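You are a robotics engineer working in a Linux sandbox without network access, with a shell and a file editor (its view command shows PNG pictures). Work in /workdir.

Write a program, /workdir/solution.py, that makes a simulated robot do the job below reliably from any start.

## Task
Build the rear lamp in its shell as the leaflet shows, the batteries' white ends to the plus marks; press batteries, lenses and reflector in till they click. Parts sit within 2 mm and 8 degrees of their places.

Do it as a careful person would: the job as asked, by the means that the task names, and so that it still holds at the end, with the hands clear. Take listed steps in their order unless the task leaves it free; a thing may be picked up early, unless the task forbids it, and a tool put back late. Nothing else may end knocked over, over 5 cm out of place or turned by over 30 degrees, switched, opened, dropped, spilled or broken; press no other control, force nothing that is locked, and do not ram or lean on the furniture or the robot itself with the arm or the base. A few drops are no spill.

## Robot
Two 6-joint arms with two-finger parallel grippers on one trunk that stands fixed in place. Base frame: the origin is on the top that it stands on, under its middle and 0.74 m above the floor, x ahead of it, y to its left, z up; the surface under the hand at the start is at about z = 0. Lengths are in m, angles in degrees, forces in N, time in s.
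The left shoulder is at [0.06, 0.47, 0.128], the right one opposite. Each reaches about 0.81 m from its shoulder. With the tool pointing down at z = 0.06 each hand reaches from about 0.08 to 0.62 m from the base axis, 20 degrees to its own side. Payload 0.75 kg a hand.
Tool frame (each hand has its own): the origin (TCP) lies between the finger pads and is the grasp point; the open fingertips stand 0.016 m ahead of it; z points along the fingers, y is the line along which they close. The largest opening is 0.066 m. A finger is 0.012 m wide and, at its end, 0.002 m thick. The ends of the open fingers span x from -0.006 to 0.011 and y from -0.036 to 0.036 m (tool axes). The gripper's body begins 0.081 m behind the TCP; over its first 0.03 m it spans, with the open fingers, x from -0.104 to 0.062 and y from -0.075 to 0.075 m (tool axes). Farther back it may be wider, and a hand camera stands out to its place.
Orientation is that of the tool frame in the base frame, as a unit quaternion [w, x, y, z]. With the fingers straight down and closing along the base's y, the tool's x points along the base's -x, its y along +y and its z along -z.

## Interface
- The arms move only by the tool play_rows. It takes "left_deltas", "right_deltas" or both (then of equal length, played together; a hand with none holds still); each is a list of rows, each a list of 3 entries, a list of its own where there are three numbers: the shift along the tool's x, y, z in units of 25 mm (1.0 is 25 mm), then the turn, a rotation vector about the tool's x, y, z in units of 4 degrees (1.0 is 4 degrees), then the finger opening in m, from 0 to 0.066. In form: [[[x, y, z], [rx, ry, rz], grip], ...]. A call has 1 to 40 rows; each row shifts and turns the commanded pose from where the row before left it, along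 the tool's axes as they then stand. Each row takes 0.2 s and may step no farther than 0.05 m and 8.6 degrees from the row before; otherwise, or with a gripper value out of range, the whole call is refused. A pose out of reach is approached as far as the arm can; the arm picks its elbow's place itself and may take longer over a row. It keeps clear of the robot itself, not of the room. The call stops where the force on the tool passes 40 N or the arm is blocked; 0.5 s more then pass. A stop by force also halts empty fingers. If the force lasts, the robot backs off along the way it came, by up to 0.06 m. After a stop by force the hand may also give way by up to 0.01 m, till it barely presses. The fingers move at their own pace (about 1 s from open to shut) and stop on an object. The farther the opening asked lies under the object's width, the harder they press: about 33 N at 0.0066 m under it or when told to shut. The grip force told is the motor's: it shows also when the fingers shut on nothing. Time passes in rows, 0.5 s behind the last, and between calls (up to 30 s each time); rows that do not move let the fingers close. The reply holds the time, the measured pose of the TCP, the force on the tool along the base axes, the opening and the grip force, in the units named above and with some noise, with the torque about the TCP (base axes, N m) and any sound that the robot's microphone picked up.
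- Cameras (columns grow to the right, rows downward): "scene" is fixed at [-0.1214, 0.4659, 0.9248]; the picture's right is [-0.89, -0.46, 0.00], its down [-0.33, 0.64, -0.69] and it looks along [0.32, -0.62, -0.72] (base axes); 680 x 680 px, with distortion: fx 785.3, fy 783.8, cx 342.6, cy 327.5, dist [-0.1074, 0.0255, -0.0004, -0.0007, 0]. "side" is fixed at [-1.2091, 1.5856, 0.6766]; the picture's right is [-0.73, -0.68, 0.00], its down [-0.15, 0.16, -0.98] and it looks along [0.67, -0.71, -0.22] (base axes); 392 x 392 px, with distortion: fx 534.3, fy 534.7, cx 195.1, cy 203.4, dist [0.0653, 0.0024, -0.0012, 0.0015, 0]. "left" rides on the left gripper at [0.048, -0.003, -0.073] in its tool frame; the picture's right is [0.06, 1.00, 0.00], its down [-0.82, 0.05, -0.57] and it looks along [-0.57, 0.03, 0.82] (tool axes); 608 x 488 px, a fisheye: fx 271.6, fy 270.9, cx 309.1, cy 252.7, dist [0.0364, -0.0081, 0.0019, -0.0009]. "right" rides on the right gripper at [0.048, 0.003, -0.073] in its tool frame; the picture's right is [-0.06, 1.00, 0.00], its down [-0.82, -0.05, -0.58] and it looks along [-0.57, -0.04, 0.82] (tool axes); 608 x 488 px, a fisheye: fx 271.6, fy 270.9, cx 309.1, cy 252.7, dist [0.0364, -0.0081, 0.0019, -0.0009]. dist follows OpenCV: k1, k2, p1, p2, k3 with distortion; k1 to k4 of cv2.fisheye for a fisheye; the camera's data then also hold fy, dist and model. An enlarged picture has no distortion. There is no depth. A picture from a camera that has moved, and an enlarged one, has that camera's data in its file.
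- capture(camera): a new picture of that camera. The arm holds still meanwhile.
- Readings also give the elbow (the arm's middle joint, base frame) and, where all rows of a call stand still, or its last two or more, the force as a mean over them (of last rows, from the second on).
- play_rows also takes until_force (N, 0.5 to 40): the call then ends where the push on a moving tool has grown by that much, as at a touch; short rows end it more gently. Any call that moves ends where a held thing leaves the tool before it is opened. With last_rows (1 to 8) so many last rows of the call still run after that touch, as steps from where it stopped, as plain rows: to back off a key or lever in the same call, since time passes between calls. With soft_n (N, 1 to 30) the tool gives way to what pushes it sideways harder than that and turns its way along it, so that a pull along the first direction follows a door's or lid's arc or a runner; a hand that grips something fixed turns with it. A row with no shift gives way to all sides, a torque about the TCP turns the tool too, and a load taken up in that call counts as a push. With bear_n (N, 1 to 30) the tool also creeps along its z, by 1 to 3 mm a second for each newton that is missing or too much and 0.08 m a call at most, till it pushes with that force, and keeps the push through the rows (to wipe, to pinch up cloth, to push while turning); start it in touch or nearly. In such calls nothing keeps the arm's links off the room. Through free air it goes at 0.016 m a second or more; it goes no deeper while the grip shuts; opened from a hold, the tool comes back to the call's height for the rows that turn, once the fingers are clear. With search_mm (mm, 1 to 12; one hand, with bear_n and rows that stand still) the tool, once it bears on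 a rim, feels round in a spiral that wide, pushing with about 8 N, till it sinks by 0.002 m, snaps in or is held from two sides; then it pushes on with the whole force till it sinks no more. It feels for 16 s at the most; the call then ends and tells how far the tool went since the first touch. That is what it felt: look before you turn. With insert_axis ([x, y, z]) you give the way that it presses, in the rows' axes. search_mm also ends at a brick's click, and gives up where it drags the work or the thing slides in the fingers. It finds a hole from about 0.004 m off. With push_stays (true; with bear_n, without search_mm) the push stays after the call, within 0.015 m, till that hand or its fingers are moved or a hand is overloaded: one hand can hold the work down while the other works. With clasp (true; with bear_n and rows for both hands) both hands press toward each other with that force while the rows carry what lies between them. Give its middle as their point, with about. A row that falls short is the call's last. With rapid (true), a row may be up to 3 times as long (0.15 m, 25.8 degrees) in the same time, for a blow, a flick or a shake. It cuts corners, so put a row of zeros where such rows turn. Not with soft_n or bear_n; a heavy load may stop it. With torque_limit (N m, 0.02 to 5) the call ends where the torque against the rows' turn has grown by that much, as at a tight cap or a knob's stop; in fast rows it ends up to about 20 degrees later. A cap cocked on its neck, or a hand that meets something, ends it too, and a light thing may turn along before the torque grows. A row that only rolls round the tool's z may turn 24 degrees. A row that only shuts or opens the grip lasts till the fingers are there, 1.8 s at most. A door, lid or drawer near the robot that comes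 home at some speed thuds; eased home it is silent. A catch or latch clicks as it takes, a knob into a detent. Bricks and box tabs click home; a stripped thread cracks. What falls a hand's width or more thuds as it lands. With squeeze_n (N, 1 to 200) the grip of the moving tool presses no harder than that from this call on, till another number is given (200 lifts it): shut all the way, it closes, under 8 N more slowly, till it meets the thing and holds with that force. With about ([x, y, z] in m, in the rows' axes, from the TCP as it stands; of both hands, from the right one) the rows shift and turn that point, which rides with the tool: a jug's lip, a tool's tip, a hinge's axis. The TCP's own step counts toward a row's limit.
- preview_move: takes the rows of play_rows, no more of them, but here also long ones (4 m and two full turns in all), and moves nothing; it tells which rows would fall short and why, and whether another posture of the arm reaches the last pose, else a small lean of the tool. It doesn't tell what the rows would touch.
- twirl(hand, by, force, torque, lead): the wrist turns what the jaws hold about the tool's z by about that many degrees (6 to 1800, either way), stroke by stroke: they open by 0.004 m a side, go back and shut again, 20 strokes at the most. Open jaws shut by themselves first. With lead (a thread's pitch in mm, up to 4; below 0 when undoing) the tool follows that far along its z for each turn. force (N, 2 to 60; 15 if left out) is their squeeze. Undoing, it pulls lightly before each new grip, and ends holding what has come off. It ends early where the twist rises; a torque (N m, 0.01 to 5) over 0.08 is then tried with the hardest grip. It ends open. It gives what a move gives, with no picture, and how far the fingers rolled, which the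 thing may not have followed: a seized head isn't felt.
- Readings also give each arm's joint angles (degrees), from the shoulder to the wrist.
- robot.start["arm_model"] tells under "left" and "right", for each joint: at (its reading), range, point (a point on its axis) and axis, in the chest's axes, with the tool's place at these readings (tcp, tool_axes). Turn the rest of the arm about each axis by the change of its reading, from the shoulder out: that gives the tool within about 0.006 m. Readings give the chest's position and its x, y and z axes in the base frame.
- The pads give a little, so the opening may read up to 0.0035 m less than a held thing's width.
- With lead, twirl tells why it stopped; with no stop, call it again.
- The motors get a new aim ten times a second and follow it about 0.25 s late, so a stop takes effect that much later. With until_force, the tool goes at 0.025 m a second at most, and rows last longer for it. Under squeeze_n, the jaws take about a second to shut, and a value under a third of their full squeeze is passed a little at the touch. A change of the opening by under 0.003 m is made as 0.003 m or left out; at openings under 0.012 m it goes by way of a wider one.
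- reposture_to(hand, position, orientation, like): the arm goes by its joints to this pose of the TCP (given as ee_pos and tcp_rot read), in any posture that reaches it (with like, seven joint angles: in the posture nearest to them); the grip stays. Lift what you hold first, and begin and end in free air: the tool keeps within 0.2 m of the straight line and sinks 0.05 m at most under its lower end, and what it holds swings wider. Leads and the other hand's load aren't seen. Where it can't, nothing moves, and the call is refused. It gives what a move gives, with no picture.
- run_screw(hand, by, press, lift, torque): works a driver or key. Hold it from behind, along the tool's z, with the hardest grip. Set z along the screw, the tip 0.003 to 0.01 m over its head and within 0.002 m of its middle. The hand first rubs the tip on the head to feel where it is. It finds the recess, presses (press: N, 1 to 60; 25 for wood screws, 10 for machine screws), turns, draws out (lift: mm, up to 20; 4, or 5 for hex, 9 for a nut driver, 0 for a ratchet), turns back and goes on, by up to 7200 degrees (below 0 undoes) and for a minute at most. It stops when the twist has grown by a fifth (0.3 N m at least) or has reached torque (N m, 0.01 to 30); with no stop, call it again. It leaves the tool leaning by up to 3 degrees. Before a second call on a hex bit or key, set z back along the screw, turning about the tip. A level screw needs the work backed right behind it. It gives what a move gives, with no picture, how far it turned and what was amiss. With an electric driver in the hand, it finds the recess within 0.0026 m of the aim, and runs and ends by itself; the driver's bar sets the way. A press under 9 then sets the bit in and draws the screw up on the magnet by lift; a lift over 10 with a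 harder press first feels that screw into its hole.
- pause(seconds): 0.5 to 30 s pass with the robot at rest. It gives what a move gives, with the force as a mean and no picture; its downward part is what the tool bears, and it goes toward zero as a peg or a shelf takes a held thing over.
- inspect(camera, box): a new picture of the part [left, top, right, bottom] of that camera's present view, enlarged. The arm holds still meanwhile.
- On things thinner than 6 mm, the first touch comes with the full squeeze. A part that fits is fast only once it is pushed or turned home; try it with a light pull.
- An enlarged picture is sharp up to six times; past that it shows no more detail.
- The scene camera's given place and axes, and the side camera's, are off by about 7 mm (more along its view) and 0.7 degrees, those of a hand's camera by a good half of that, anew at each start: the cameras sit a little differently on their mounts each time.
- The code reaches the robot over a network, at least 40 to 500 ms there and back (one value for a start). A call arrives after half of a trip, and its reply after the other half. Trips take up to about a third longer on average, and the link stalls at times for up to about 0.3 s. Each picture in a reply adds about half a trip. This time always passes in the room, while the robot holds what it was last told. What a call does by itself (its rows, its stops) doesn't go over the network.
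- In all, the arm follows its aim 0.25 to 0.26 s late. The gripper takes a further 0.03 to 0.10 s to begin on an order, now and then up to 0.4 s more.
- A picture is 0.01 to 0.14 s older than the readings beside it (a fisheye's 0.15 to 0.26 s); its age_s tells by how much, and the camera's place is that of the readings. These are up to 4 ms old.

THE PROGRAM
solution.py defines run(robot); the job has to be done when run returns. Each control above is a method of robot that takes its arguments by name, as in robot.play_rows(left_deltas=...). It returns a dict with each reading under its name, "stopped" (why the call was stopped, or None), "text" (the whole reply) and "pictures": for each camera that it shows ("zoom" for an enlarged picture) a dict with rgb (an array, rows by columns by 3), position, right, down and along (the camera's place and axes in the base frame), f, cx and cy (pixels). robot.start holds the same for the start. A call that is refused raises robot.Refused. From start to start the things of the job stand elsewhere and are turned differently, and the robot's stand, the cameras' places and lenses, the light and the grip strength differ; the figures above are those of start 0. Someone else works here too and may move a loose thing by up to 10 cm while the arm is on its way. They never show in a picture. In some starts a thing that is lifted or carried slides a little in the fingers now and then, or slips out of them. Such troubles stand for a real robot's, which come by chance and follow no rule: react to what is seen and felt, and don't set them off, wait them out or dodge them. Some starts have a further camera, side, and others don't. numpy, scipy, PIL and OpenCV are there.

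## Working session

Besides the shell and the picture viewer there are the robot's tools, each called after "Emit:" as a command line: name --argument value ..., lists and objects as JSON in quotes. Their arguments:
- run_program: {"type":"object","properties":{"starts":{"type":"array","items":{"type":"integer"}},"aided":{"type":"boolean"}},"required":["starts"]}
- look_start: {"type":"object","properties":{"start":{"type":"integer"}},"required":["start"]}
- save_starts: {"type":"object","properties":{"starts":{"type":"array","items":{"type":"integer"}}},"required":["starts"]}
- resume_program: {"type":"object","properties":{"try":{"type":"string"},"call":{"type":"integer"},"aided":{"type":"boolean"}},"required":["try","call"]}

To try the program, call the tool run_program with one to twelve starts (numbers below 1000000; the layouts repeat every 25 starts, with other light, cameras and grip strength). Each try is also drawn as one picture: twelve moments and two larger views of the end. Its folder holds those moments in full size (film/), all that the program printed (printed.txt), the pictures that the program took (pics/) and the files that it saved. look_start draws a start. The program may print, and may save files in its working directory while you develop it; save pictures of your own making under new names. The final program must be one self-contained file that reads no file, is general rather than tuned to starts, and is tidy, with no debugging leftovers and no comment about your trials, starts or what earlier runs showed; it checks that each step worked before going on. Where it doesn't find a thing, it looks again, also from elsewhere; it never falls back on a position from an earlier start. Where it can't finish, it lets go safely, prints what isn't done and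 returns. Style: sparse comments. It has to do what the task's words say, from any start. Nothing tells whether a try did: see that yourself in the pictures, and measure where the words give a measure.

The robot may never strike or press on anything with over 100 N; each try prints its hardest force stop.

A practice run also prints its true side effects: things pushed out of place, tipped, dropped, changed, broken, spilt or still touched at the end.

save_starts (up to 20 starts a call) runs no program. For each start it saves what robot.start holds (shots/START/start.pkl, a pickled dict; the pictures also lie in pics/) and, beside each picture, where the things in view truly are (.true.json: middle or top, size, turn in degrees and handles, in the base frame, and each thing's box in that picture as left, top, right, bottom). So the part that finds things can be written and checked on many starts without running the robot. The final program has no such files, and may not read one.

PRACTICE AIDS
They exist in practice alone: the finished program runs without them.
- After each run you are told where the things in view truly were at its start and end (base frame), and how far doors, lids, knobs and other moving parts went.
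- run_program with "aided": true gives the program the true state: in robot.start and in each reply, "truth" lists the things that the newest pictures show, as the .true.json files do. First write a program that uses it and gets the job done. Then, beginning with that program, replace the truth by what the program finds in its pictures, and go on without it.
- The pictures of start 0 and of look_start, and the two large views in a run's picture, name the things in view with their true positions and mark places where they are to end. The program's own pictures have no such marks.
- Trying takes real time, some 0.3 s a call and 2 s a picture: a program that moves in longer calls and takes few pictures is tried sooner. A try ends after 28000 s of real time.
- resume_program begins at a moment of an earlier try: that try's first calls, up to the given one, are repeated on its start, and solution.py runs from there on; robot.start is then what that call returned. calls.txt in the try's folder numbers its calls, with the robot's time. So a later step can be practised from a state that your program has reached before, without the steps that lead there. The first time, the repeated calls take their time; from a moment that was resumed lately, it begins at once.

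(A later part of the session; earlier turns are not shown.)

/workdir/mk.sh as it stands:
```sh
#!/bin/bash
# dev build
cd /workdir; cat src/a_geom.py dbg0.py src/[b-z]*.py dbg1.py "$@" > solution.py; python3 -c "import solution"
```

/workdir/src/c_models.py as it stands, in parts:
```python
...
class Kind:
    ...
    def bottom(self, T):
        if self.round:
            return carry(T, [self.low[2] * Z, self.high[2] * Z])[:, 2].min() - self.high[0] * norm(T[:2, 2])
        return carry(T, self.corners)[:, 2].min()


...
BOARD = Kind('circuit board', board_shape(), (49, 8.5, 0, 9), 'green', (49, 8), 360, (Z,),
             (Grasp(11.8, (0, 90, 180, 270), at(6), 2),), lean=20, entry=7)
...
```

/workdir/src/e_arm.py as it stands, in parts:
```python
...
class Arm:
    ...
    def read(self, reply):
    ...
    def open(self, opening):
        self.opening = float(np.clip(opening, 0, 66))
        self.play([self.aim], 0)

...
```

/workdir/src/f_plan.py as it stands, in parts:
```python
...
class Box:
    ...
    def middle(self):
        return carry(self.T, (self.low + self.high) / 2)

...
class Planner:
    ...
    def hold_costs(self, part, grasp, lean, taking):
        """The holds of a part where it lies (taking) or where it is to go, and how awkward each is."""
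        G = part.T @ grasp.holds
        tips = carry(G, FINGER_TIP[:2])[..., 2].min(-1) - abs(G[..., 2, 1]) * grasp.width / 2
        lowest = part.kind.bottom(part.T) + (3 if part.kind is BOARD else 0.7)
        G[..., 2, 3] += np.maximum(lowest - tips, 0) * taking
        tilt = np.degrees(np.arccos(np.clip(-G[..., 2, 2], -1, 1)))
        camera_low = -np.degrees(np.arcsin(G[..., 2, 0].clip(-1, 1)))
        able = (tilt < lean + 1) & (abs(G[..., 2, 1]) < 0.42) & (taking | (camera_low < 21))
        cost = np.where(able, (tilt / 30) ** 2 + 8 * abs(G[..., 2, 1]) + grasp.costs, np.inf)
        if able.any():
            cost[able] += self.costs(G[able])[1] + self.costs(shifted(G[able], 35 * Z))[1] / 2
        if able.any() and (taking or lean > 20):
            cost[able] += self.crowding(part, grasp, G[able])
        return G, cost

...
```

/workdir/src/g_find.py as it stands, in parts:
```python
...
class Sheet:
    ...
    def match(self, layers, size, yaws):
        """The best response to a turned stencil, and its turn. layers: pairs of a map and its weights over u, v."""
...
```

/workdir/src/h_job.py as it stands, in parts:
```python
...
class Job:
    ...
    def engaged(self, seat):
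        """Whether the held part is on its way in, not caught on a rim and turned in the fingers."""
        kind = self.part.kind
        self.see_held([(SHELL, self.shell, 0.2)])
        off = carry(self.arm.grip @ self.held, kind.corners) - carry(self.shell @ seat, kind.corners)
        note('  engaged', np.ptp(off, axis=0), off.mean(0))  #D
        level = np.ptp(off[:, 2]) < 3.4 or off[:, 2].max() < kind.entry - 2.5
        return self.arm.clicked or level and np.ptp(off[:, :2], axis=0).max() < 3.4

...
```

View /workdir/v/inner.png

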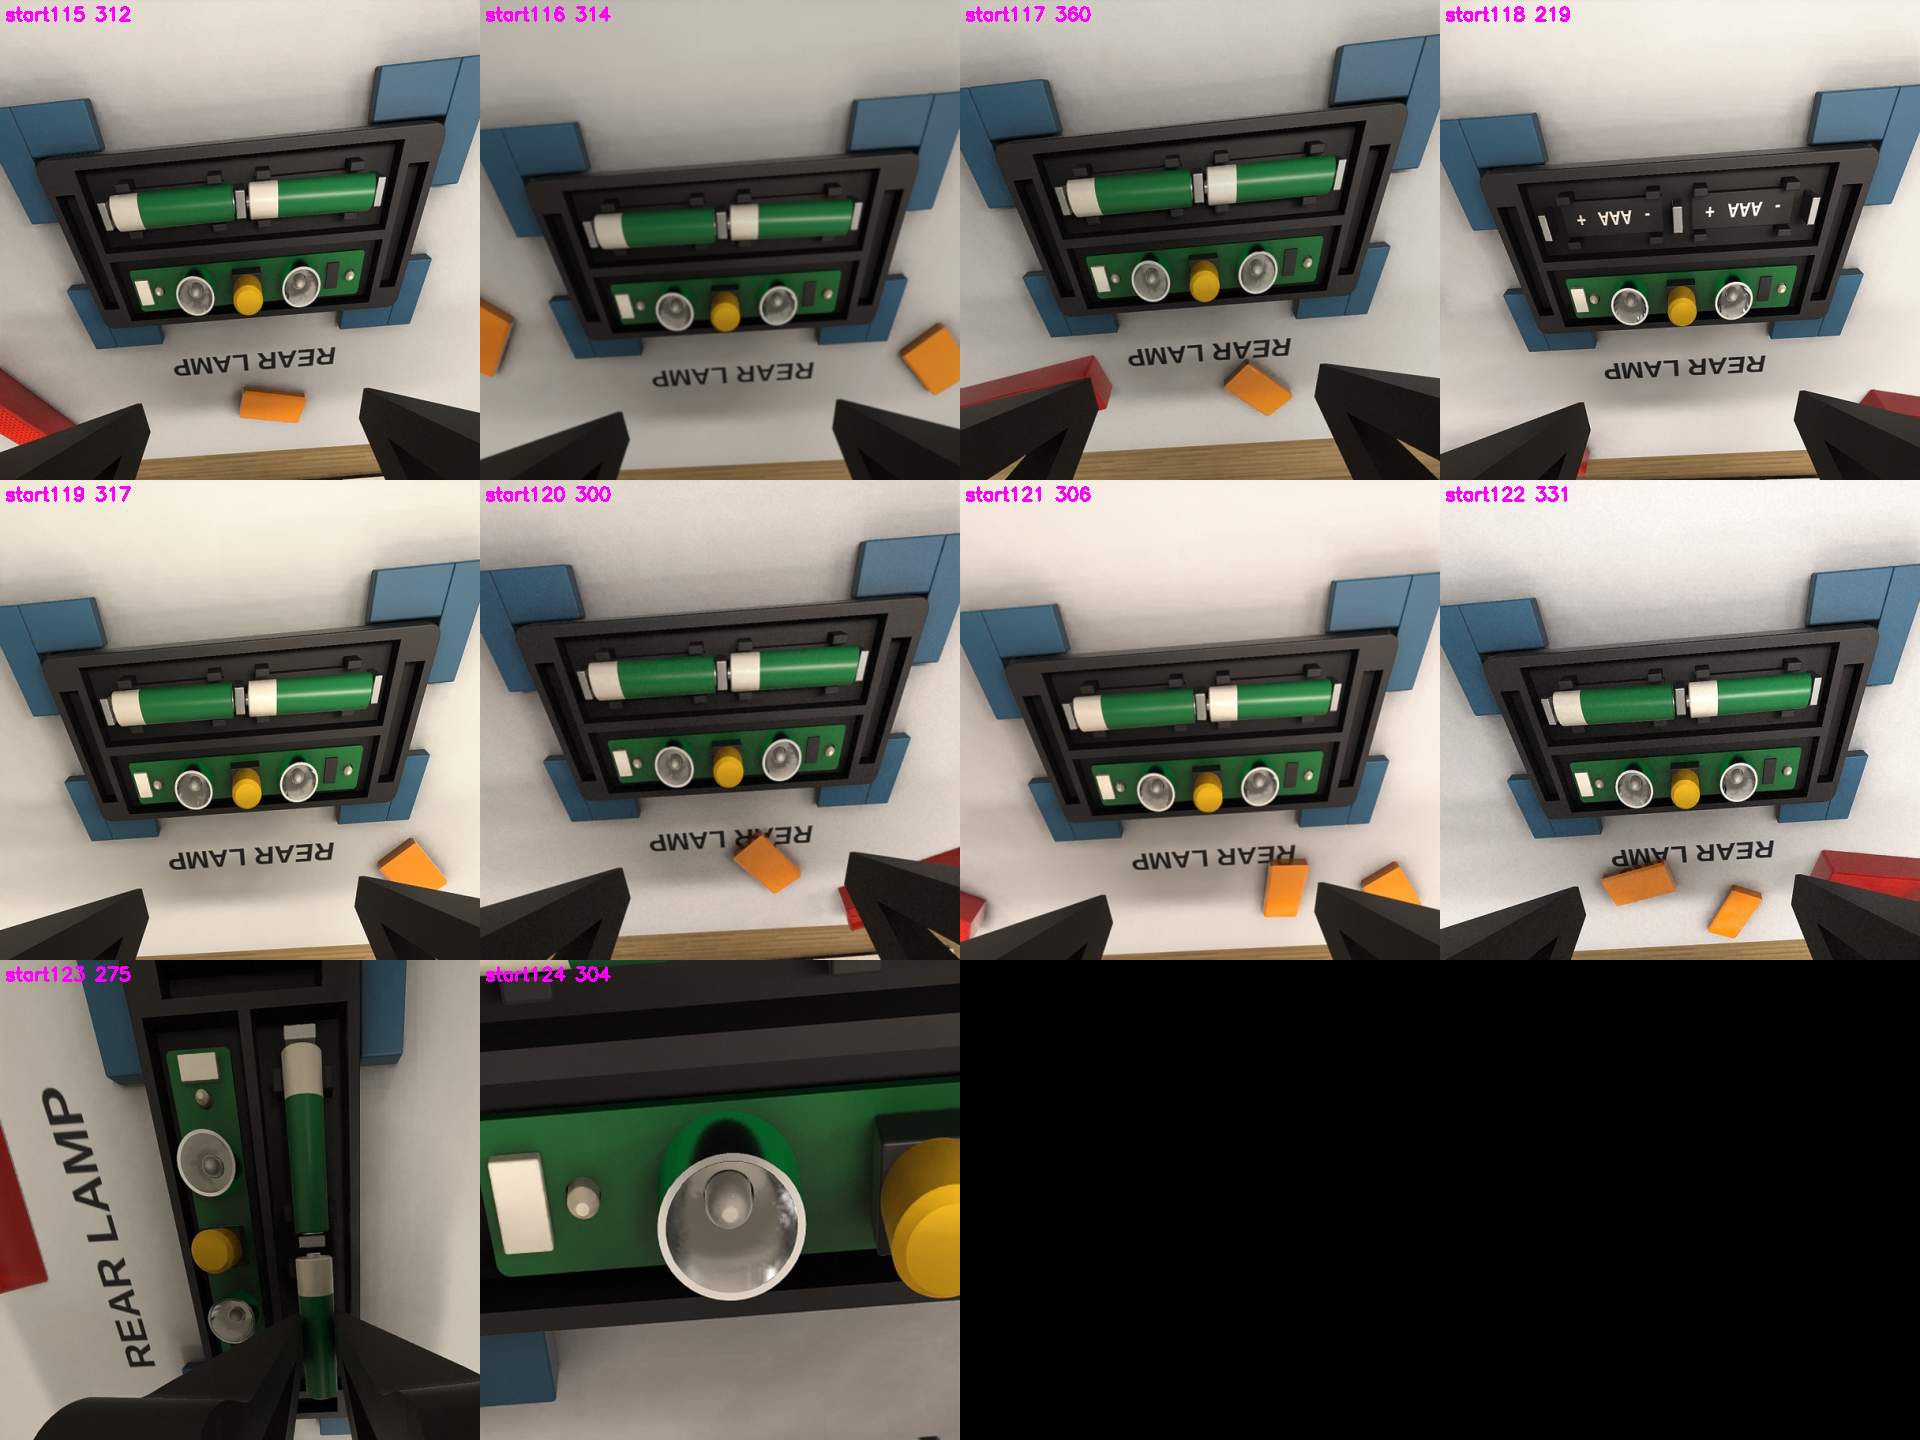

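```bash
cd /workdir; cat > inner.py <<'E'
import sys,glob,cv2,numpy as np,os
out=[]
for d in sys.argv[1:]:
    c=[]
    for f in sorted(glob.glob(d+'/pics/*_zoom.png'),key=lambda f:int(os.path.basename(f).split('_')[0])):
        s=cv2.imread(f,cv2.IMREAD_REDUCED_COLOR_4).astype(float); b,g,r=np.moveaxis(np.log(s+10),2,0)
        red=((r-g>0.6)&(g-b<0.3)).mean(); green=((g-r>0.25)&(g-b>0.05)).mean(); blue=(b-r>0.25).mean(); yel=((g-b>0.7)&(r-g<0.35)).mean()
        if blue>0.03 and yel>0.0005 and red<0.04 and green>0.02 and blue>0.6*green: c.append((f,green))
    top=max([g for _,g in c],default=0)
    best=[f for f,g in c if g>0.85*top]
    out.append(best[-1] if best else d+'/film.png')
ims=[]
for f in out:
    im=cv2.resize(cv2.imread(f),(400,400),interpolation=cv2.INTER_AREA); cv2.putText(im,f.split('/')[1][4:]+' '+f.split('/')[-1][:3],(5,20),0,0.6,(255,0,255),2); ims.append(im[:320])
while len(ims)%4: ims.append(np.zeros_like(ims[0]))
cv2.imwrite('v/inner.png',np.vstack([np.hstack(ims[i:i+4]) for i in range(0,len(ims),4)]))
E
python3 inner.py runs/059_start*; awk '$1>=99 && $1<=135' runs/059_start148/log.txt | grep -v "saw\|SLID\|preview\|held" | cut -c1-120 | awk '!/ low / || $3<11'
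```

```text
100   shell 0.69 [ 0.26  0.03 -0.22 -0.01  0.01 -0.13]
101     low 9.28 [-0.62 -1.34 -0.21  0.13  0.09] [-2.5 -1.5  3.4]
101     low 10.74 [ 0.5   0.5  -0.03 -0.04  0.01] [0.7 1.3 2.3]
101     low 9.14 [-0.05  0.34  0.05 -0.11  0.02] [0.8 0.4 2.7]
101     low 9.14 [-0.05  0.34  0.05 -0.11  0.02] [0.8 0.4 2.7]
101     low 8.09 [ 0.13 -0.12  0.08 -0.2   0.  ] [1.3 1.2 5.1]
101     low 7.67 [ 0.39  0.25  0.19 -0.33 -0.07] [-1.1 -0.8 10.6]
101     low 6.14 [ 0.3   0.5   0.17 -0.01 -0.04] [-1.7 -2.2  4. ]
101     low 5.13 [ 0.26  0.48  0.26 -0.11 -0.01] [-1.4 -3.1  8.9]
101     low 5.17 [ 0.4   0.56 -0.36 -0.05  0.27] [-5.7 -6.3  6.8]
101     low 4.86 [ 0.5   0.68 -0.09 -0.01  0.3 ] [-0.3 -0.5 14.3]
102   engaged [0.67 0.44 1.5 ] [0.74 0.96 6.72]
102     low 4.86 [0. 0. 0. 0. 0.] [-0.3 -0.5 14.3]
103   shell 0.57 [ 0.3   0.49  0.01 -0.05  0.02 -0.15]
103   fitted 0.51 [ 2.44 -0.19  1.24  0.67 -1.48 -2.1 ] reflector
103   fitted 0.65 [-0.5   1.48  5.58  4.34 -0.45  0.31] reflector
104   shell 0.50 [ 0.6   0.14 -0.48 -0.    0.03 -0.09]
104   shell 0.50 [ 0.59  0.13 -0.48 -0.01  0.12 -0.09]
104   fitted 0.56 [-1.05 -0.39 -0.59 -0.56 -0.19 -0.15] reflector
104   fitted 0.63 [ 1.16 -0.28  4.23  3.21 -4.39 -0.3 ] reflector
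105   shell 0.51 [ 0.06  0.35 -0.01 -0.08  0.06 -0.32]
105   shell 0.54 [ 0.07  0.33 -0.09 -0.19  0.19 -0.29]
105   fitted 0.58 [-0.31 -0.27  0.87  0.04  0.77  0.01] reflector
105   fitted 0.59 [-0.19  1.7   4.11  2.19  0.04 -0.02] reflector
105     low 9.22 [ 0.14  0.09 -0.37  0.3  -0.05] [0.4 0.4 3.3]
105     low 6.97 [-0.75 -0.54 -0.09  0.08 -0.06] [ 4.6  6.3 -1.3]
105     low 5.42 [-0.73 -0.84  0.11 -0.08  0.07] [-0.1 -0.5  2.9]
105     low 5.22 [ 0.61 -0.3   0.45 -0.1   0.44] [-5.4 -5.   3.9]
105     low 5.05 [0.71 0.05 0.27 0.05 0.47] [-8.4 -9.  11.7]
105     bear 12 [0.33 0.07 4.59 0.36 0.12 0.48] [-0.2 -1.4 19.8]
105     bear 16 [ 0.3   0.19  4.36  0.49 -0.    0.48] [ 1.5  1.2 25.7]
105     bear 20 [0.23 0.11 4.22 0.67 0.18 0.47] [ 1.4  0.7 28.7]
105     bear 24 [0.41 0.1  4.1  1.   0.43 0.42] [-0.1 -2.  30.1]
105     bear 28 [0.27 0.19 4.04 1.09 0.54 0.28] [-0.8 -0.7 34.8]
106   shell 0.47 [ 0.82  0.42 -0.24 -0.13  0.04  0.1 ]
106   shell 0.47 [ 0.82  0.39 -0.39 -0.3   0.11  0.12]
106   fitted 0.58 [ 0.34 -0.14  1.14 -0.17 -0.03 -0.13] reflector
106   fitted 0.61 [ 0.16  1.91  4.66  2.22 -0.17 -0.21] reflector
106     low 8.97 [ 0.59 -0.57  0.13 -0.03 -0.12] [0.2 0.9 1.7]
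106     low 6.91 [ 0.85 -0.56 -0.01  0.09  0.04] [-0.4 -0.4  2.4]
106     low 5.47 [ 1.27 -0.18  0.14 -0.11  0.07] [0.1 0.  3.3]
106     low 4.64 [ 1.03  0.17  0.1  -0.19  0.15] [ 0.5 -2.   8.8]
106     low 4.50 [ 1.07  0.39  0.19 -0.3   0.18] [ 1.1 -0.2 13.6]
106     bear 12 [ 0.91  0.27  4.18  0.48 -0.    0.11] [ 1.3 -0.2 16.6]
106     bear 16 [1.   0.17 4.09 0.48 0.01 0.15] [-1.2 -2.1 22.8]
106     bear 20 [0.97 0.24 3.94 0.6  0.14 0.05] [-0.4 -2.4 26.7]
106     bear 24 [0.91 0.38 3.79 0.81 0.32 0.08] [-1.5 -3.4 31.7]
106     bear 28 [ 0.89  0.42  3.45  1.12  0.78 -0.05] [-1.2 -1.6 37.8]
107   shell 0.50 [ 0.71  0.3  -0.19 -0.1   0.07  0.06]
107   shell 0.49 [ 0.69  0.29 -0.35 -0.28  0.32  0.03]
107   fitted 0.56 [ 0.07  0.19  1.4   0.2   0.52 -0.08] reflector
107   fitted 0.58 [-0.12  3.4   5.2   1.2   0.41 -0.32] reflector
107 TROUBLE reflector did not seat
107 reflector [ 307.05 -204.17   19.41] cost 11.97 tilt 0.45
107   restage 11.96 0.01
108   shell 0.49 [ 0.58  0.19 -0.46 -0.08  0.01 -0.02]
108   shell 0.49 [ 0.58  0.2  -0.36 -0.28  0.08 -0.03]
109   over 0.70 [ 0.65  1.96  3.8   3.54 -0.11  0.15]
109   at [-0.04 -0.32 -1.74  0.11  0.05  0.13] [ 0.  -1.   7.9]
109   at [-0.18 -0.33 -1.41  0.04  0.14  0.15] [-2.  -2.1 14.4]
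109   width 23.00 33.50 [-0.87 -0.17 -1.34 -0.19  0.05  0.15]
110   tight 0.67 [-0.13 -0.02  1.66  0.6   1.38 -0.45]
111   shell 0.57 [ 0.59  0.29 -0.16 -0.05  0.05  0.  ]
111   fitted 0.51 [ 2.53 -0.01  1.16  0.68 -1.55 -2.07] reflector
111   fitted 0.65 [-0.49  1.77  5.65  4.24 -0.5   0.29] reflector
112   shell 0.48 [ 0.77  0.14 -0.58  0.04  0.04  0.13]
112   shell 0.46 [ 0.81  0.16 -0.78  0.25  0.27  0.15]
112   fitted 0.57 [-0.93 -0.09 -0.62 -0.49 -0.27 -0.22] reflector
112   fitted 0.67 [ 0.2   1.88  4.91  4.1  -1.71 -0.17] reflector
113   shell 0.53 [ 0.58  0.59  0.   -0.06  0.04  0.13]
113   shell 0.51 [ 0.56  0.59 -0.15 -0.22  0.18  0.11]
113   fitted 0.56 [-0.27  0.03  1.15 -0.14  0.52 -0.06] reflector
113   fitted 0.61 [-0.37  2.26  4.95  2.56  0.22 -0.13] reflector
113     low 10.99 [-1.01  0.59  0.11 -0.12 -0.05] [-0.2 -0.1  3. ]
113     low 7.79 [-0.82 -0.38 -0.25  0.2  -0.07] [-2.6 -1.8  2.7]
113     low 6.83 [-0.07  0.55  0.06 -0.08 -0.07] [0.7 0.2 2.7]
113     low 4.70 [ 0.25  0.64  0.19 -0.17  0.06] [-1.6 -1.   6.8]
113     low 4.48 [ 0.35  0.81  0.24 -0.22  0.17] [-1.5 -1.2 12.3]
113     bear 12 [ 0.18  0.71  4.25  0.35 -0.03  0.17] [ 0.8  0.4 20.4]
113     bear 16 [0.04 0.79 4.19 0.44 0.16 0.02] [-1.8 -3.  19.4]
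113     bear 20 [-0.15  0.77  4.    0.67  0.49 -0.07] [-1.8 -2.4 24.6]
113     bear 24 [-0.25  0.87  3.82  0.69  0.5  -0.07] [-0.9 -2.2 31.6]
113     bear 28 [-0.41  0.89  3.59  0.83  0.71 -0.27] [-0.1  0.3 34.6]
114   shell 0.46 [-0.13  0.61 -0.16 -0.03  0.04 -0.22]
114   shell 0.46 [-0.16  0.62 -0.16 -0.04  0.17 -0.22]
114   fitted 0.55 [ 0.44 -0.68 -0.43 -1.3  -0.97  0.26] reflector
114   fitted 0.58 [-0.35  1.93  4.76  3.21  0.7   0.05] reflector
114     low 10.02 [ 0.2  -0.27  0.03  0.07  0.03] [0.3 0.5 2.7]
114     low 8.23 [ 0.31 -0.01 -0.05  0.11 -0.01] [1.1 0.2 3. ]
114     low 6.11 [ 0.75  0.35 -0.02  0.08 -0.02] [0.7 0.3 3.5]
114     low 4.90 [ 0.95  0.33  0.09 -0.08  0.16] [ 0.4  0.5 12. ]
114     bear 12 [ 0.78  0.18  4.58  0.25 -0.13  0.17] [ 0.6  0.4 17.3]
114     bear 16 [ 0.91  0.46  4.28  0.33 -0.2   0.17] [ 1.9  1.7 26.9]
114     bear 20 [ 0.94  0.63  4.07  0.47 -0.17  0.05] [ 2.1  1.4 32.3]
114     bear 24 [0.84 0.55 3.94 0.65 0.04 0.12] [-1.4 -3.6 32.9]
114     bear 28 [0.85 0.4  3.87 0.72 0.12 0.05] [-0.6 -0.9 36.1]
115   shell 0.51 [ 0.71  0.22 -0.15 -0.04  0.04  0.08]
115   shell 0.49 [ 0.7   0.2  -0.5  -0.29  0.39  0.01]
115   fitted 0.58 [0.04 0.15 1.37 0.39 0.28 0.04] reflector
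115   fitted 0.59 [-0.21  3.32  5.1   1.33  0.21 -0.26] reflector
115 TROUBLE reflector did not seat
115 reflector [ 306.98 -204.24   19.38] cost 11.15 tilt 0.32
115   restage 11.14 0.01
116   shell 0.45 [ 0.33  0.3  -0.45 -0.03  0.03 -0.09]
116   shell 0.46 [ 0.3   0.29 -0.47 -0.22  0.19 -0.09]
117   over 0.70 [0.25 1.85 4.01 3.18 0.68 0.17]
117   at [-0.58  0.28 -1.66 -0.38  0.15  0.29] [-4.4 -3.1  8.5]
117   width 23.00 33.50 [-0.92  0.27 -1.76 -0.44  0.17  0.21]
118   tight 0.70 [ 0.02 -0.13  0.03  0.22 -1.35  0.29]
120     low 9.48 [-0.98 -1.4  -0.35  0.04 -0.21] [-0.4  0.8  2.5]
120     low 7.51 [-0.34 -0.48 -0.15  0.15  0.33] [-1.3 -1.2  2.9]
120     low 5.92 [0.57 0.05 0.11 0.16 0.03] [-0.3  0.2  3.2]
120     low 3.22 [ 0.3  -0.57  0.06  0.21 -0.07] [0.5 1.3 1.8]
120     low 1.49 [-0.01 -0.55 -0.07  0.1  -0.27] [-0.2 -1.8  5.4]
120     low -0.45 [-0.41 -0.58 -0.12 -0.1  -0.05] [-2.2 -1.4  8.6]
120     low -0.39 [ 0.16 -0.06  0.06 -0.21 -0.03] [-2.  -2.5  5.8]
120     low -0.28 [ 0.24  0.38  0.15 -0.16 -0.13] [-5.3 -4.7  7.7]
120     low -0.23 [ 0.18  0.49  0.3   0.01 -0.13] [-5.2 -4.   5.7]
120     low -0.22 [ 0.17  0.58  0.25  0.04 -0.12] [-5.  -5.1  8.7]
120     low -0.36 [ 0.18  0.67 -0.3   0.19  0.22] [-5.  -4.5  7.8]
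121   ways [(0.18, [0.0, 0.0, 1.0])]
121   marks [0.   0.   0.   0.   2.38 0.35 0.   0.  ] [12, 12, 15, 16]
121 reflector [ 237.65 -206.05   12.17] cost 0.16 tilt 1.10
122   over 0.73 [ 1.25 -0.24  1.56 -0.22 -1.61 -0.17]
122   at [-1.22 -0.43 -0.55 -0.22  0.15  0.07] [0.  1.6 3.4]
122   at [-0.96 -0.11  0.63 -0.05 -0.01  0.1 ] [ 0.2 -1.   1.9]
122   width 23.00 33.70 [-0.72  0.21  0.62  0.04 -0.07  0.11]
124   shell 0.79 [ 0.4   0.47 -0.45 -0.04  0.   -0.07]
126   shell 0.81 [ 0.63  0.31 -0.27 -0.05 -0.01 -0.11]
127     low 10.72 [ 0.11 -0.55  0.24 -0.04 -0.02] [0.3 0.4 1.6]
127     low 9.09 [ 0.34 -0.27 -0.14  0.09 -0.06] [-1.  -1.6  1.9]
127     low 9.09 [ 0.34 -0.27 -0.14  0.09 -0.06] [-1.  -1.6  1.9]
127     low 7.04 [ 0.32 -1.07 -0.21 -0.11 -0.19] [0.4 1.  5.9]
127     low 5.67 [-0.03 -0.87 -0.09 -0.27 -0.12] [1.9 1.5 6. ]
127     low 4.18 [-0.14  0.28  0.15 -0.16 -0.11] [ 0.1 -1.9  2.2]
128   engaged [0.92 1.   3.71] [ 0.11 -0.06  4.91]
129   tight 0.71 [-0.64 -0.81  1.04  0.07  1.46 -0.24]
130   shell 0.76 [-0.4  -0.53  0.24  0.06  0.    0.09]
132   shell 0.69 [-0.5  -0.64 -0.11  0.02 -0.02  0.02]
133     low 10.88 [-0.35 -0.54 -0.12 -0.13 -0.22] [-0.3  0.8  2.4]
133     low 9.44 [-0.36 -0.3   0.09  0.13  0.43] [-0.9 -0.4  3.5]
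133     low 9.44 [-0.36 -0.3   0.09  0.13  0.43] [-0.9 -0.4  3.5]
133     low 6.08 [ 1.59  0.04  0.02 -0.21  0.29] [1.4 0.8 3.1]
133     low 4.90 [ 0.71  0.92  0.26 -0.13  0.15] [ 0.3 -0.5  2.9]
134   engaged [0.46 0.43 1.61] [0.82 0.96 4.1 ]
134     low 4.90 [0. 0. 0. 0. 0.] [ 0.3 -0.5  2.9]
135   shell 0.53 [ 0.    0.44 -0.01 -0.05 -0.01 -0.12]
135   shell 0.53 [ 0.01  0.48 -0.02 -0.17 -0.04 -0.15]
135   fitted 0.66 [-0.4   0.05  2.55  0.16 -0.62  0.1 ] reflector
135   fitted 0.66 [-0.37  0.05  2.6   0.24 -0.78  0.13] reflector
135     low 9.93 [-0.2  -0.58 -0.16  0.44 -0.08] [-1.5 -1.2  2.4]
135     low 7.83 [ 0.07 -0.76 -0.01  0.09 -0.17] [2.  1.2 2.1]
135     low 5.11 [-0.24  0.27 -0.03  0.02 -0.17] [-0.3 -0.6  2.1]
135     low 2.93 [ 0.18  0.51 -0.07  0.05 -0.01] [-0.3 -0.5  2.7]
135     low 1.22 [ 0.41  0.59  0.   -0.03  0.02] [0.2 0.4 2.8]
135     low -0.62 [-0.02  0.14 -0.03 -0.06  0.05] [0.5 1.3 2.9]
135     low -1.12 [ 0.23  0.35  0.05 -0.13  0.16] [0.5 1.1 8.8]
135     low -1.46 [ 0.67  0.24  0.11 -0.24  0.18] [-0.7  1.2 13.8]
135     bear 12 [ 0.57  0.1  -1.74  0.22 -0.2   0.22] [ 0.7  0.8 17.6]
135    REPLY ['heard: snap'] None
135     bear 16 [ 0.39 -0.04 -2.63  0.21 -0.21  0.24] [ 4.1  3.2 20. ]
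```

View /workdir/v/inner.png

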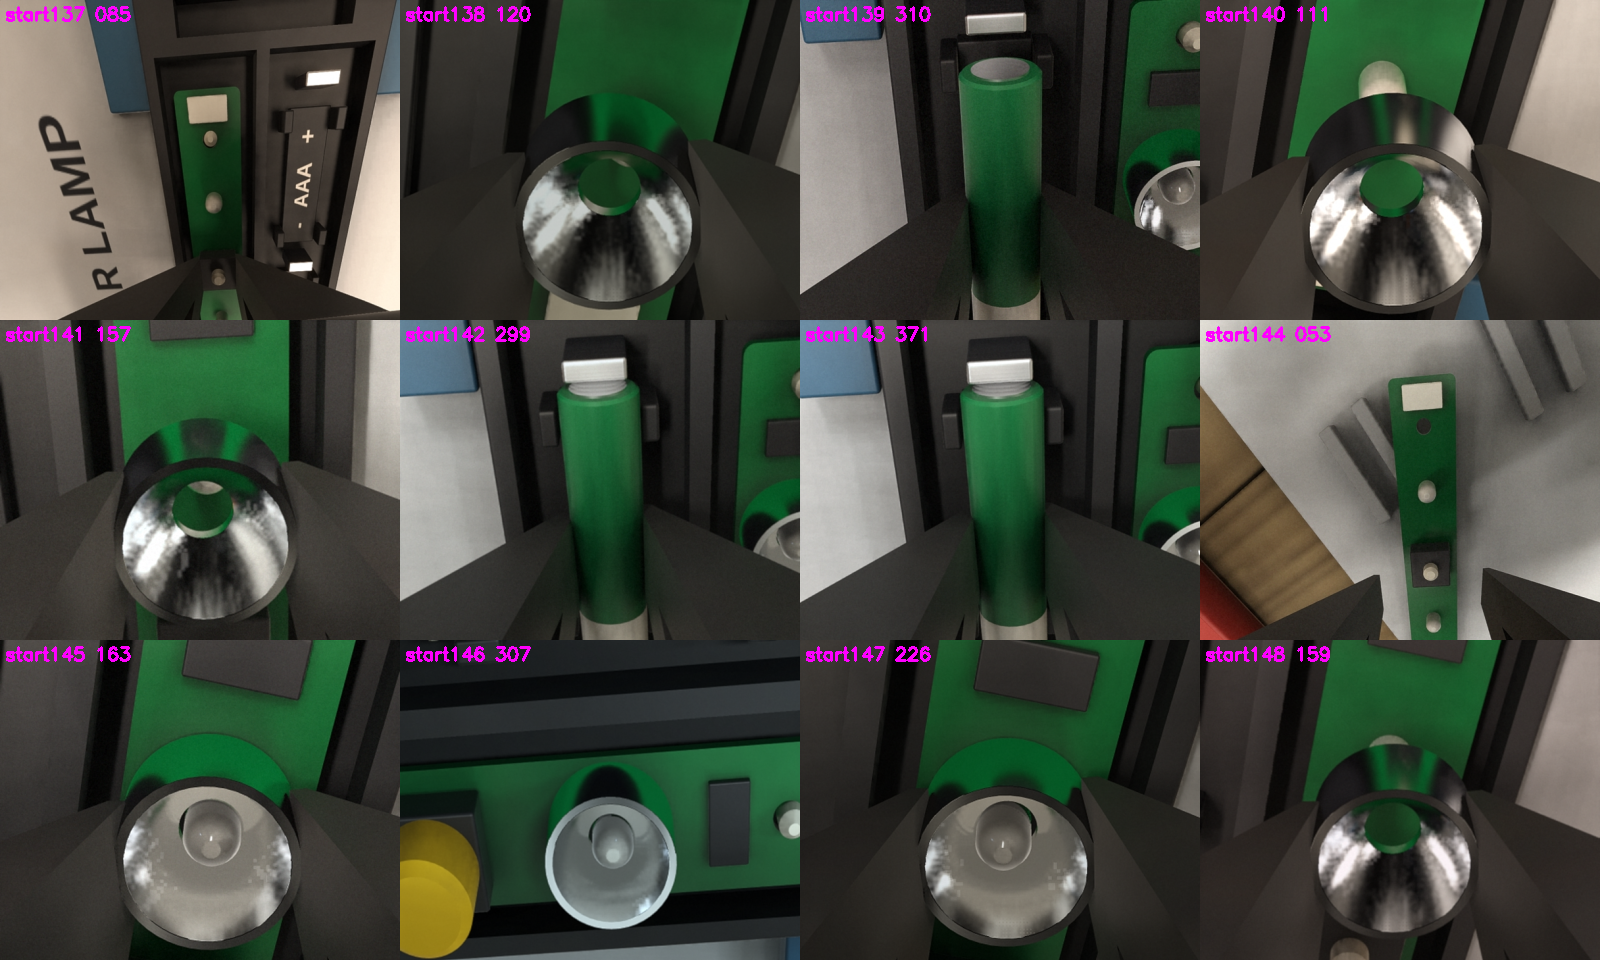

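```bash
cd /workdir; cat > inner.py <<'E'
import sys,glob,cv2,numpy as np,os,re
ims=[]
for d in sys.argv[1:]:
    fs=sorted(glob.glob(d+'/pics/*_zoom.png'),key=lambda f:int(os.path.basename(f).split('_')[0]))
    s=''.join({'inspect':'i','play_rows':'p'}.get(l.split()[3],'x') for l in open(d+'/calls.txt'))
    m=list(re.finditer('(?=pipiipiipii)',s))
    f=fs[s[:m[-1].start()].count('i')] if m else d+'/film.png'
    im=cv2.resize(cv2.imread(f),(400,400),interpolation=cv2.INTER_AREA)[40:330].copy(); cv2.putText(im,d.split('/')[1][4:]+' '+f.split('/')[-1][:3],(5,20),0,0.6,(255,0,255),2); ims.append(im)
while len(ims)%4: ims.append(np.zeros_like(ims[0]))
cv2.imwrite('v/inner.png',np.vstack([np.hstack(ims[i:i+4]) for i in range(0,len(ims),4)]))
E
python3 inner.py runs/059_start*; python3 - <<'E'
import glob,re,numpy as np
for K in 'reflector','lamp lens','side lens','battery':
  rows=[]
  for f in sorted(glob.glob('runs/05[0-9]_start*/log.txt')+glob.glob('runs/04[0-9]_start*/log.txt')):
    kind=None; last=None; force=0
    for l in open(f):
        m=re.match(r'\s*\d+ (circuit board|mirror cup|button|battery|lamp lens|reflector|side lens) \[',l)
        if m: kind=m.group(1); last=None
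        m=re.match(r'\s*\d+\s+low (\S+) \[(.*?)\] \[(.*?)\]',l)
        if m: force=float(m.group(3).split()[2]); h=float(m.group(1))
        m=re.match(r'\s*\d+\s+engaged \[(.*?)\] \[(.*?)\]',l)
        if m and kind==K:
            a=[float(x) for x in m.group(1).split()]; b=[float(x) for x in m.group(2).split()]
            if last: last[-1]='again'
            last=[round(b[2]+a[2]/2,1),a[2],b[2],h,force,f[5:17],'?']; rows.append(last)
        if last and 'snap' in l and last[-1]=='?': last[-1]='snap'; last=None
        if last and 'did not seat' in l: last[-1]='NOSEAT'; last=None
  rows.sort(reverse=True)
  print(K,len(rows),np.percentile([r[0] for r in rows],[10,50,90]))
  for r in rows[:12 if K=='reflector' else 6]: print('  ',r)
  print('  other bad:',[r for r in rows[12 if K=='reflector' else 6:] if r[-1]!='snap'][:6])
E
```

```text
reflector 63 [2.5  3.5  5.34]
   [7.6, 6.84, 4.15, 4.05, 10.1, '040_start21/', 'again']
   [7.5, 1.5, 6.72, 4.86, 14.3, '059_start148', 'NOSEAT']
   [6.8, 3.71, 4.91, 4.18, 2.2, '059_start148', 'again']
   [5.6, 0.67, 5.29, 4.2, 1.0, '059_start140', 'snap']
   [5.4, 3.48, 3.65, 3.23, 3.5, '042_start68/', 'snap']
   [5.4, 2.57, 4.13, 4.32, 2.4, '056_start131', 'snap']
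   [5.4, 0.36, 5.25, 5.32, 1.9, '055_start8/l', 'snap']
   [5.1, 0.64, 4.74, 5.29, 1.6, '059_start137', 'snap']
   [4.9, 1.61, 4.1, 4.9, 2.9, '059_start148', 'snap']
   [4.8, 2.83, 3.37, 2.91, 6.2, '042_start58/', 'snap']
   [4.8, 2.16, 3.72, 3.19, 3.8, '059_start147', 'snap']
   [4.8, 0.65, 4.5, 4.51, 2.3, '055_start5/l', 'snap']
  other bad: [[2.3, 0.07, 2.24, 2.3, 3.2, '053_start3/l', '?']]
lamp lens 62 [1.3  1.95 2.99]
   [3.5, 1.97, 2.54, 1.04, 2.6, '042_start59/', 'snap']
   [3.3, 5.55, 0.51, 0.51, 6.2, '042_start63/', 'snap']
   [3.1, 4.33, 0.89, 0.85, 3.9, '046_start119', 'snap']
   [3.1, 1.93, 2.14, 1.1, 1.7, '044_start82/', 'snap']
   [3.1, 1.44, 2.37, 1.37, 2.6, '058_start134', 'snap']
   [3.0, 1.78, 2.1, 0.82, 4.8, '055_start6/l', 'snap']
  other bad: [[2.6, 0.17, 2.56, 1.33, 11.9, '056_start134', 'NOSEAT'], [1.4, 0.04, 1.4, 0.92, 9.4, '042_start69/', 'NOSEAT']]
side lens 102 [1.1 1.6 2. ]
   [2.8, 0.22, 2.7, 2.95, 10.5, '059_start146', 'snap']
   [2.6, 0.39, 2.44, 2.61, 10.1, '044_start78/', 'snap']
   [2.5, 0.31, 2.38, 2.12, 8.5, '056_start125', 'snap']
   [2.3, 0.27, 2.19, 1.85, 13.7, '056_start125', 'snap']
   [2.2, 0.35, 2.06, 2.01, 8.6, '042_start69/', 'snap']
   [2.1, 0.4, 1.89, 1.99, 9.2, '046_start116', 'snap']
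  other bad: []
battery 51 [0.9 2.2 5. ]
   [6.6, 1.75, 5.76, 4.09, 12.7, '040_start18/', '?']
   [6.3, 3.48, 4.6, 2.58, 9.6, '044_start76/', 'snap']
   [6.2, 3.26, 4.6, 2.24, 7.6, '044_start81/', 'snap']
   [6.1, 1.63, 5.24, 3.49, 11.6, '040_start18/', 'snap']
   [6.0, 6.55, 2.72, 1.13, 13.5, '042_start59/', 'snap']
   [5.0, 1.84, 4.08, 1.16, 13.9, '040_start19/', 'snap']
  other bad: []
```

View /workdir/v/inner.png

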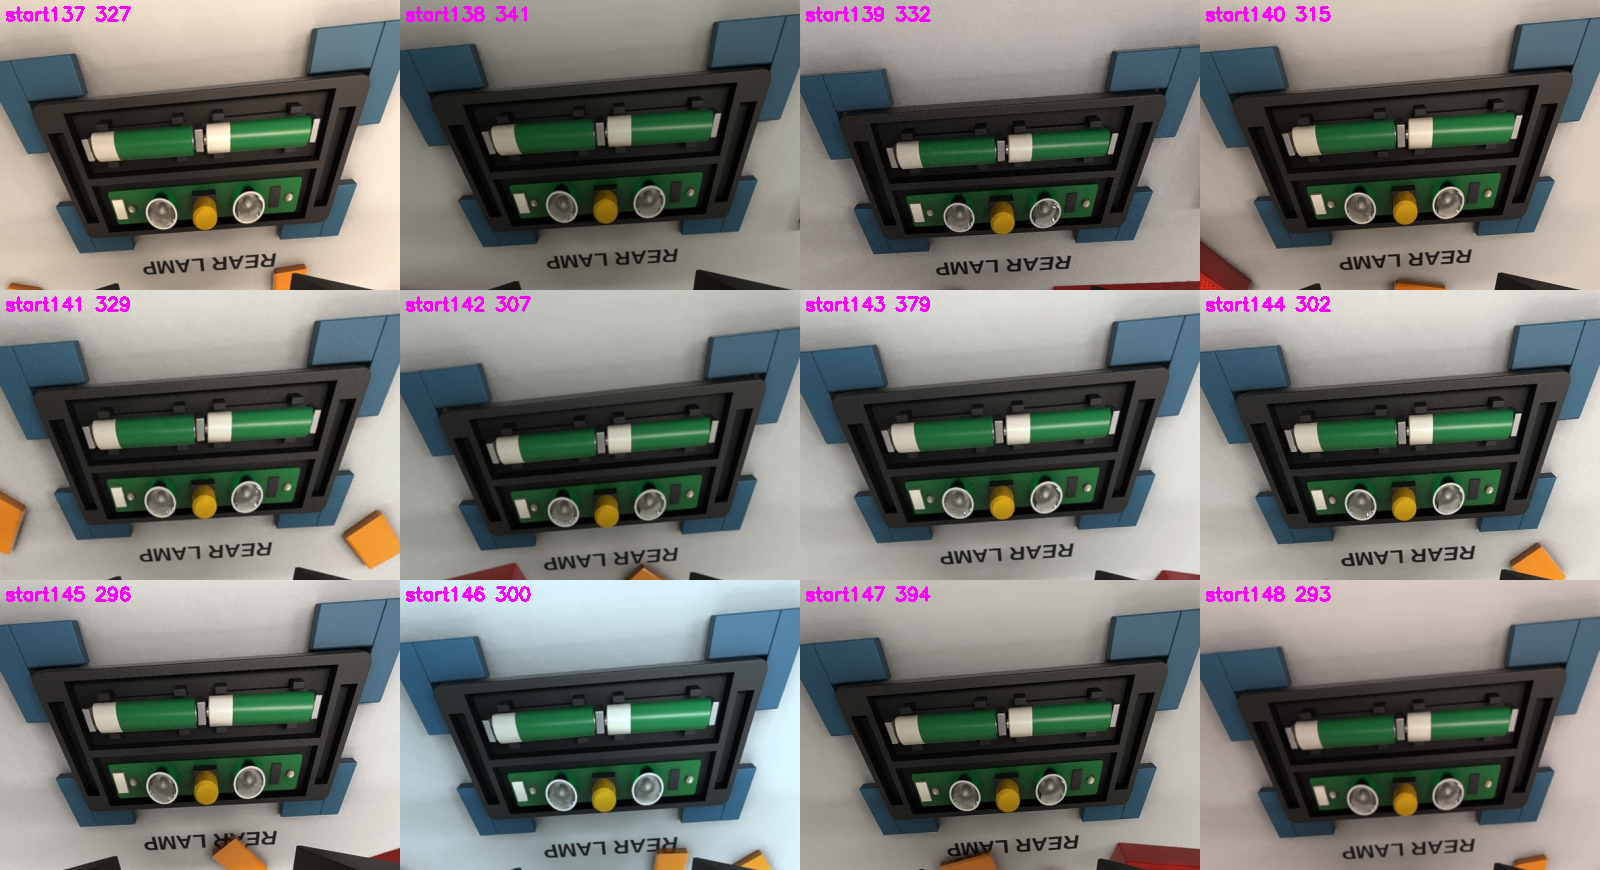

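```bash
cd /workdir; python3 - <<'E'
def sub(f,a,b):
    s=open(f).read(); assert s.count(a)==1,(f,a,s.count(a)); open(f,'w').write(s.replace(a,b))
sub('src/h_job.py',"""        level = np.ptp(off[:, 2]) < 3.4 or off[:, 2].max() < kind.entry - 2.5
""","""        level = off[:, 2].max() < kind.entry - 2.5 or kind.colour != 'red' and np.ptp(off[:, 2]) < 3.4
""")
sub('src/f_plan.py',"""        lowest = part.kind.bottom(part.T) + (3 if part.kind is BOARD else 0.7)
""","""        lowest = part.middle[2] - 1.2 if part.kind is BOARD else part.kind.bottom(part.T) + 0.7
""")
E
./mk.sh; awk '$1>=36 && $1<=43' runs/059_start147/log.txt | grep -v "saw\|SLID\|preview\|held\|low" | cut -c1-150 | head -20;  awk '$1>=107 && $1<=110' runs/059_start146/log.txt | grep -v "saw\|SLID\|preview\|held\|low" | cut -c1-150 | head; grep "side lens \[" runs/059_start146/log.txt | grep -v saw
```

```text
 36   shell 0.81 [ 0.9  -0.28 -0.02 -0.06  0.04 -0.07]
 36   fitted 0.72 [-0.08  0.15 -0.1  -0.1  -0.6  -0.28] circuit board
 36   fitted 0.72 [-0.04  0.15 -0.13 -0.12 -0.93 -0.26] circuit board
 37   shell 0.83 [ 0.81  0.14  0.06 -0.05  0.06 -0.11]
 38   fitted 0.83 [ 0.23  0.13  0.29  0.35  0.05 -0.  ] mirror cup
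 38   fitted 0.83 [ 0.24  0.13  0.28  0.39  0.01 -0.  ] mirror cup
 39   ways [(0.36, [-0.0, 0.0, 1.0])]
 39 mirror cup [ 212.13 -193.51    9.25] cost 0.02 tilt 0.38
 40   over 0.00 [-4.37 -1.2   0.18 -0.1   0.27 -0.  ]
 40 TROUBLE the mirror cup has gone
 40   ways []
 41   ways [(-0.33, [-0.2, 0.1, 1.0])]
 42   ways [(-0.29, [0.2, 0.4, 0.9])]
 43   ways [(-0.31, [0.1, 0.1, 1.0])]
109   ways [(0.3, [-1.0, -0.2, -0.0]), (0.15, [1.0, 0.2, 0.0]), (-0.13, [0.2, -0.1, -1.0])]
109 side lens [ 317.92 -101.97    6.41] cost 7.45 tilt 47.63
109   restage 0.06 7.00
110   over 0.67 [-0.91 -0.07 -0.19  0.08  3.28  0.14]
110   at [-0.42 -0.24 -2.08 -0.14 -0.09  0.38] [-0.5  0.6  3.2]
110   at [-0.67  0.2  -0.5  -0.18  0.18  0.13] [-2.  -1.6  5.8]
110   width 38.20 33.00 [-0.08 -0.86 -0.4  -0.11  0.17 -0.3 ]
105 side lens [ 362.74 -148.92    6.46] cost inf tilt 89.60
109 side lens [ 317.92 -101.97    6.41] cost 7.45 tilt 47.63
122 side lens [ 355.54 -215.7     6.47] cost 4.94 tilt 45.86
```

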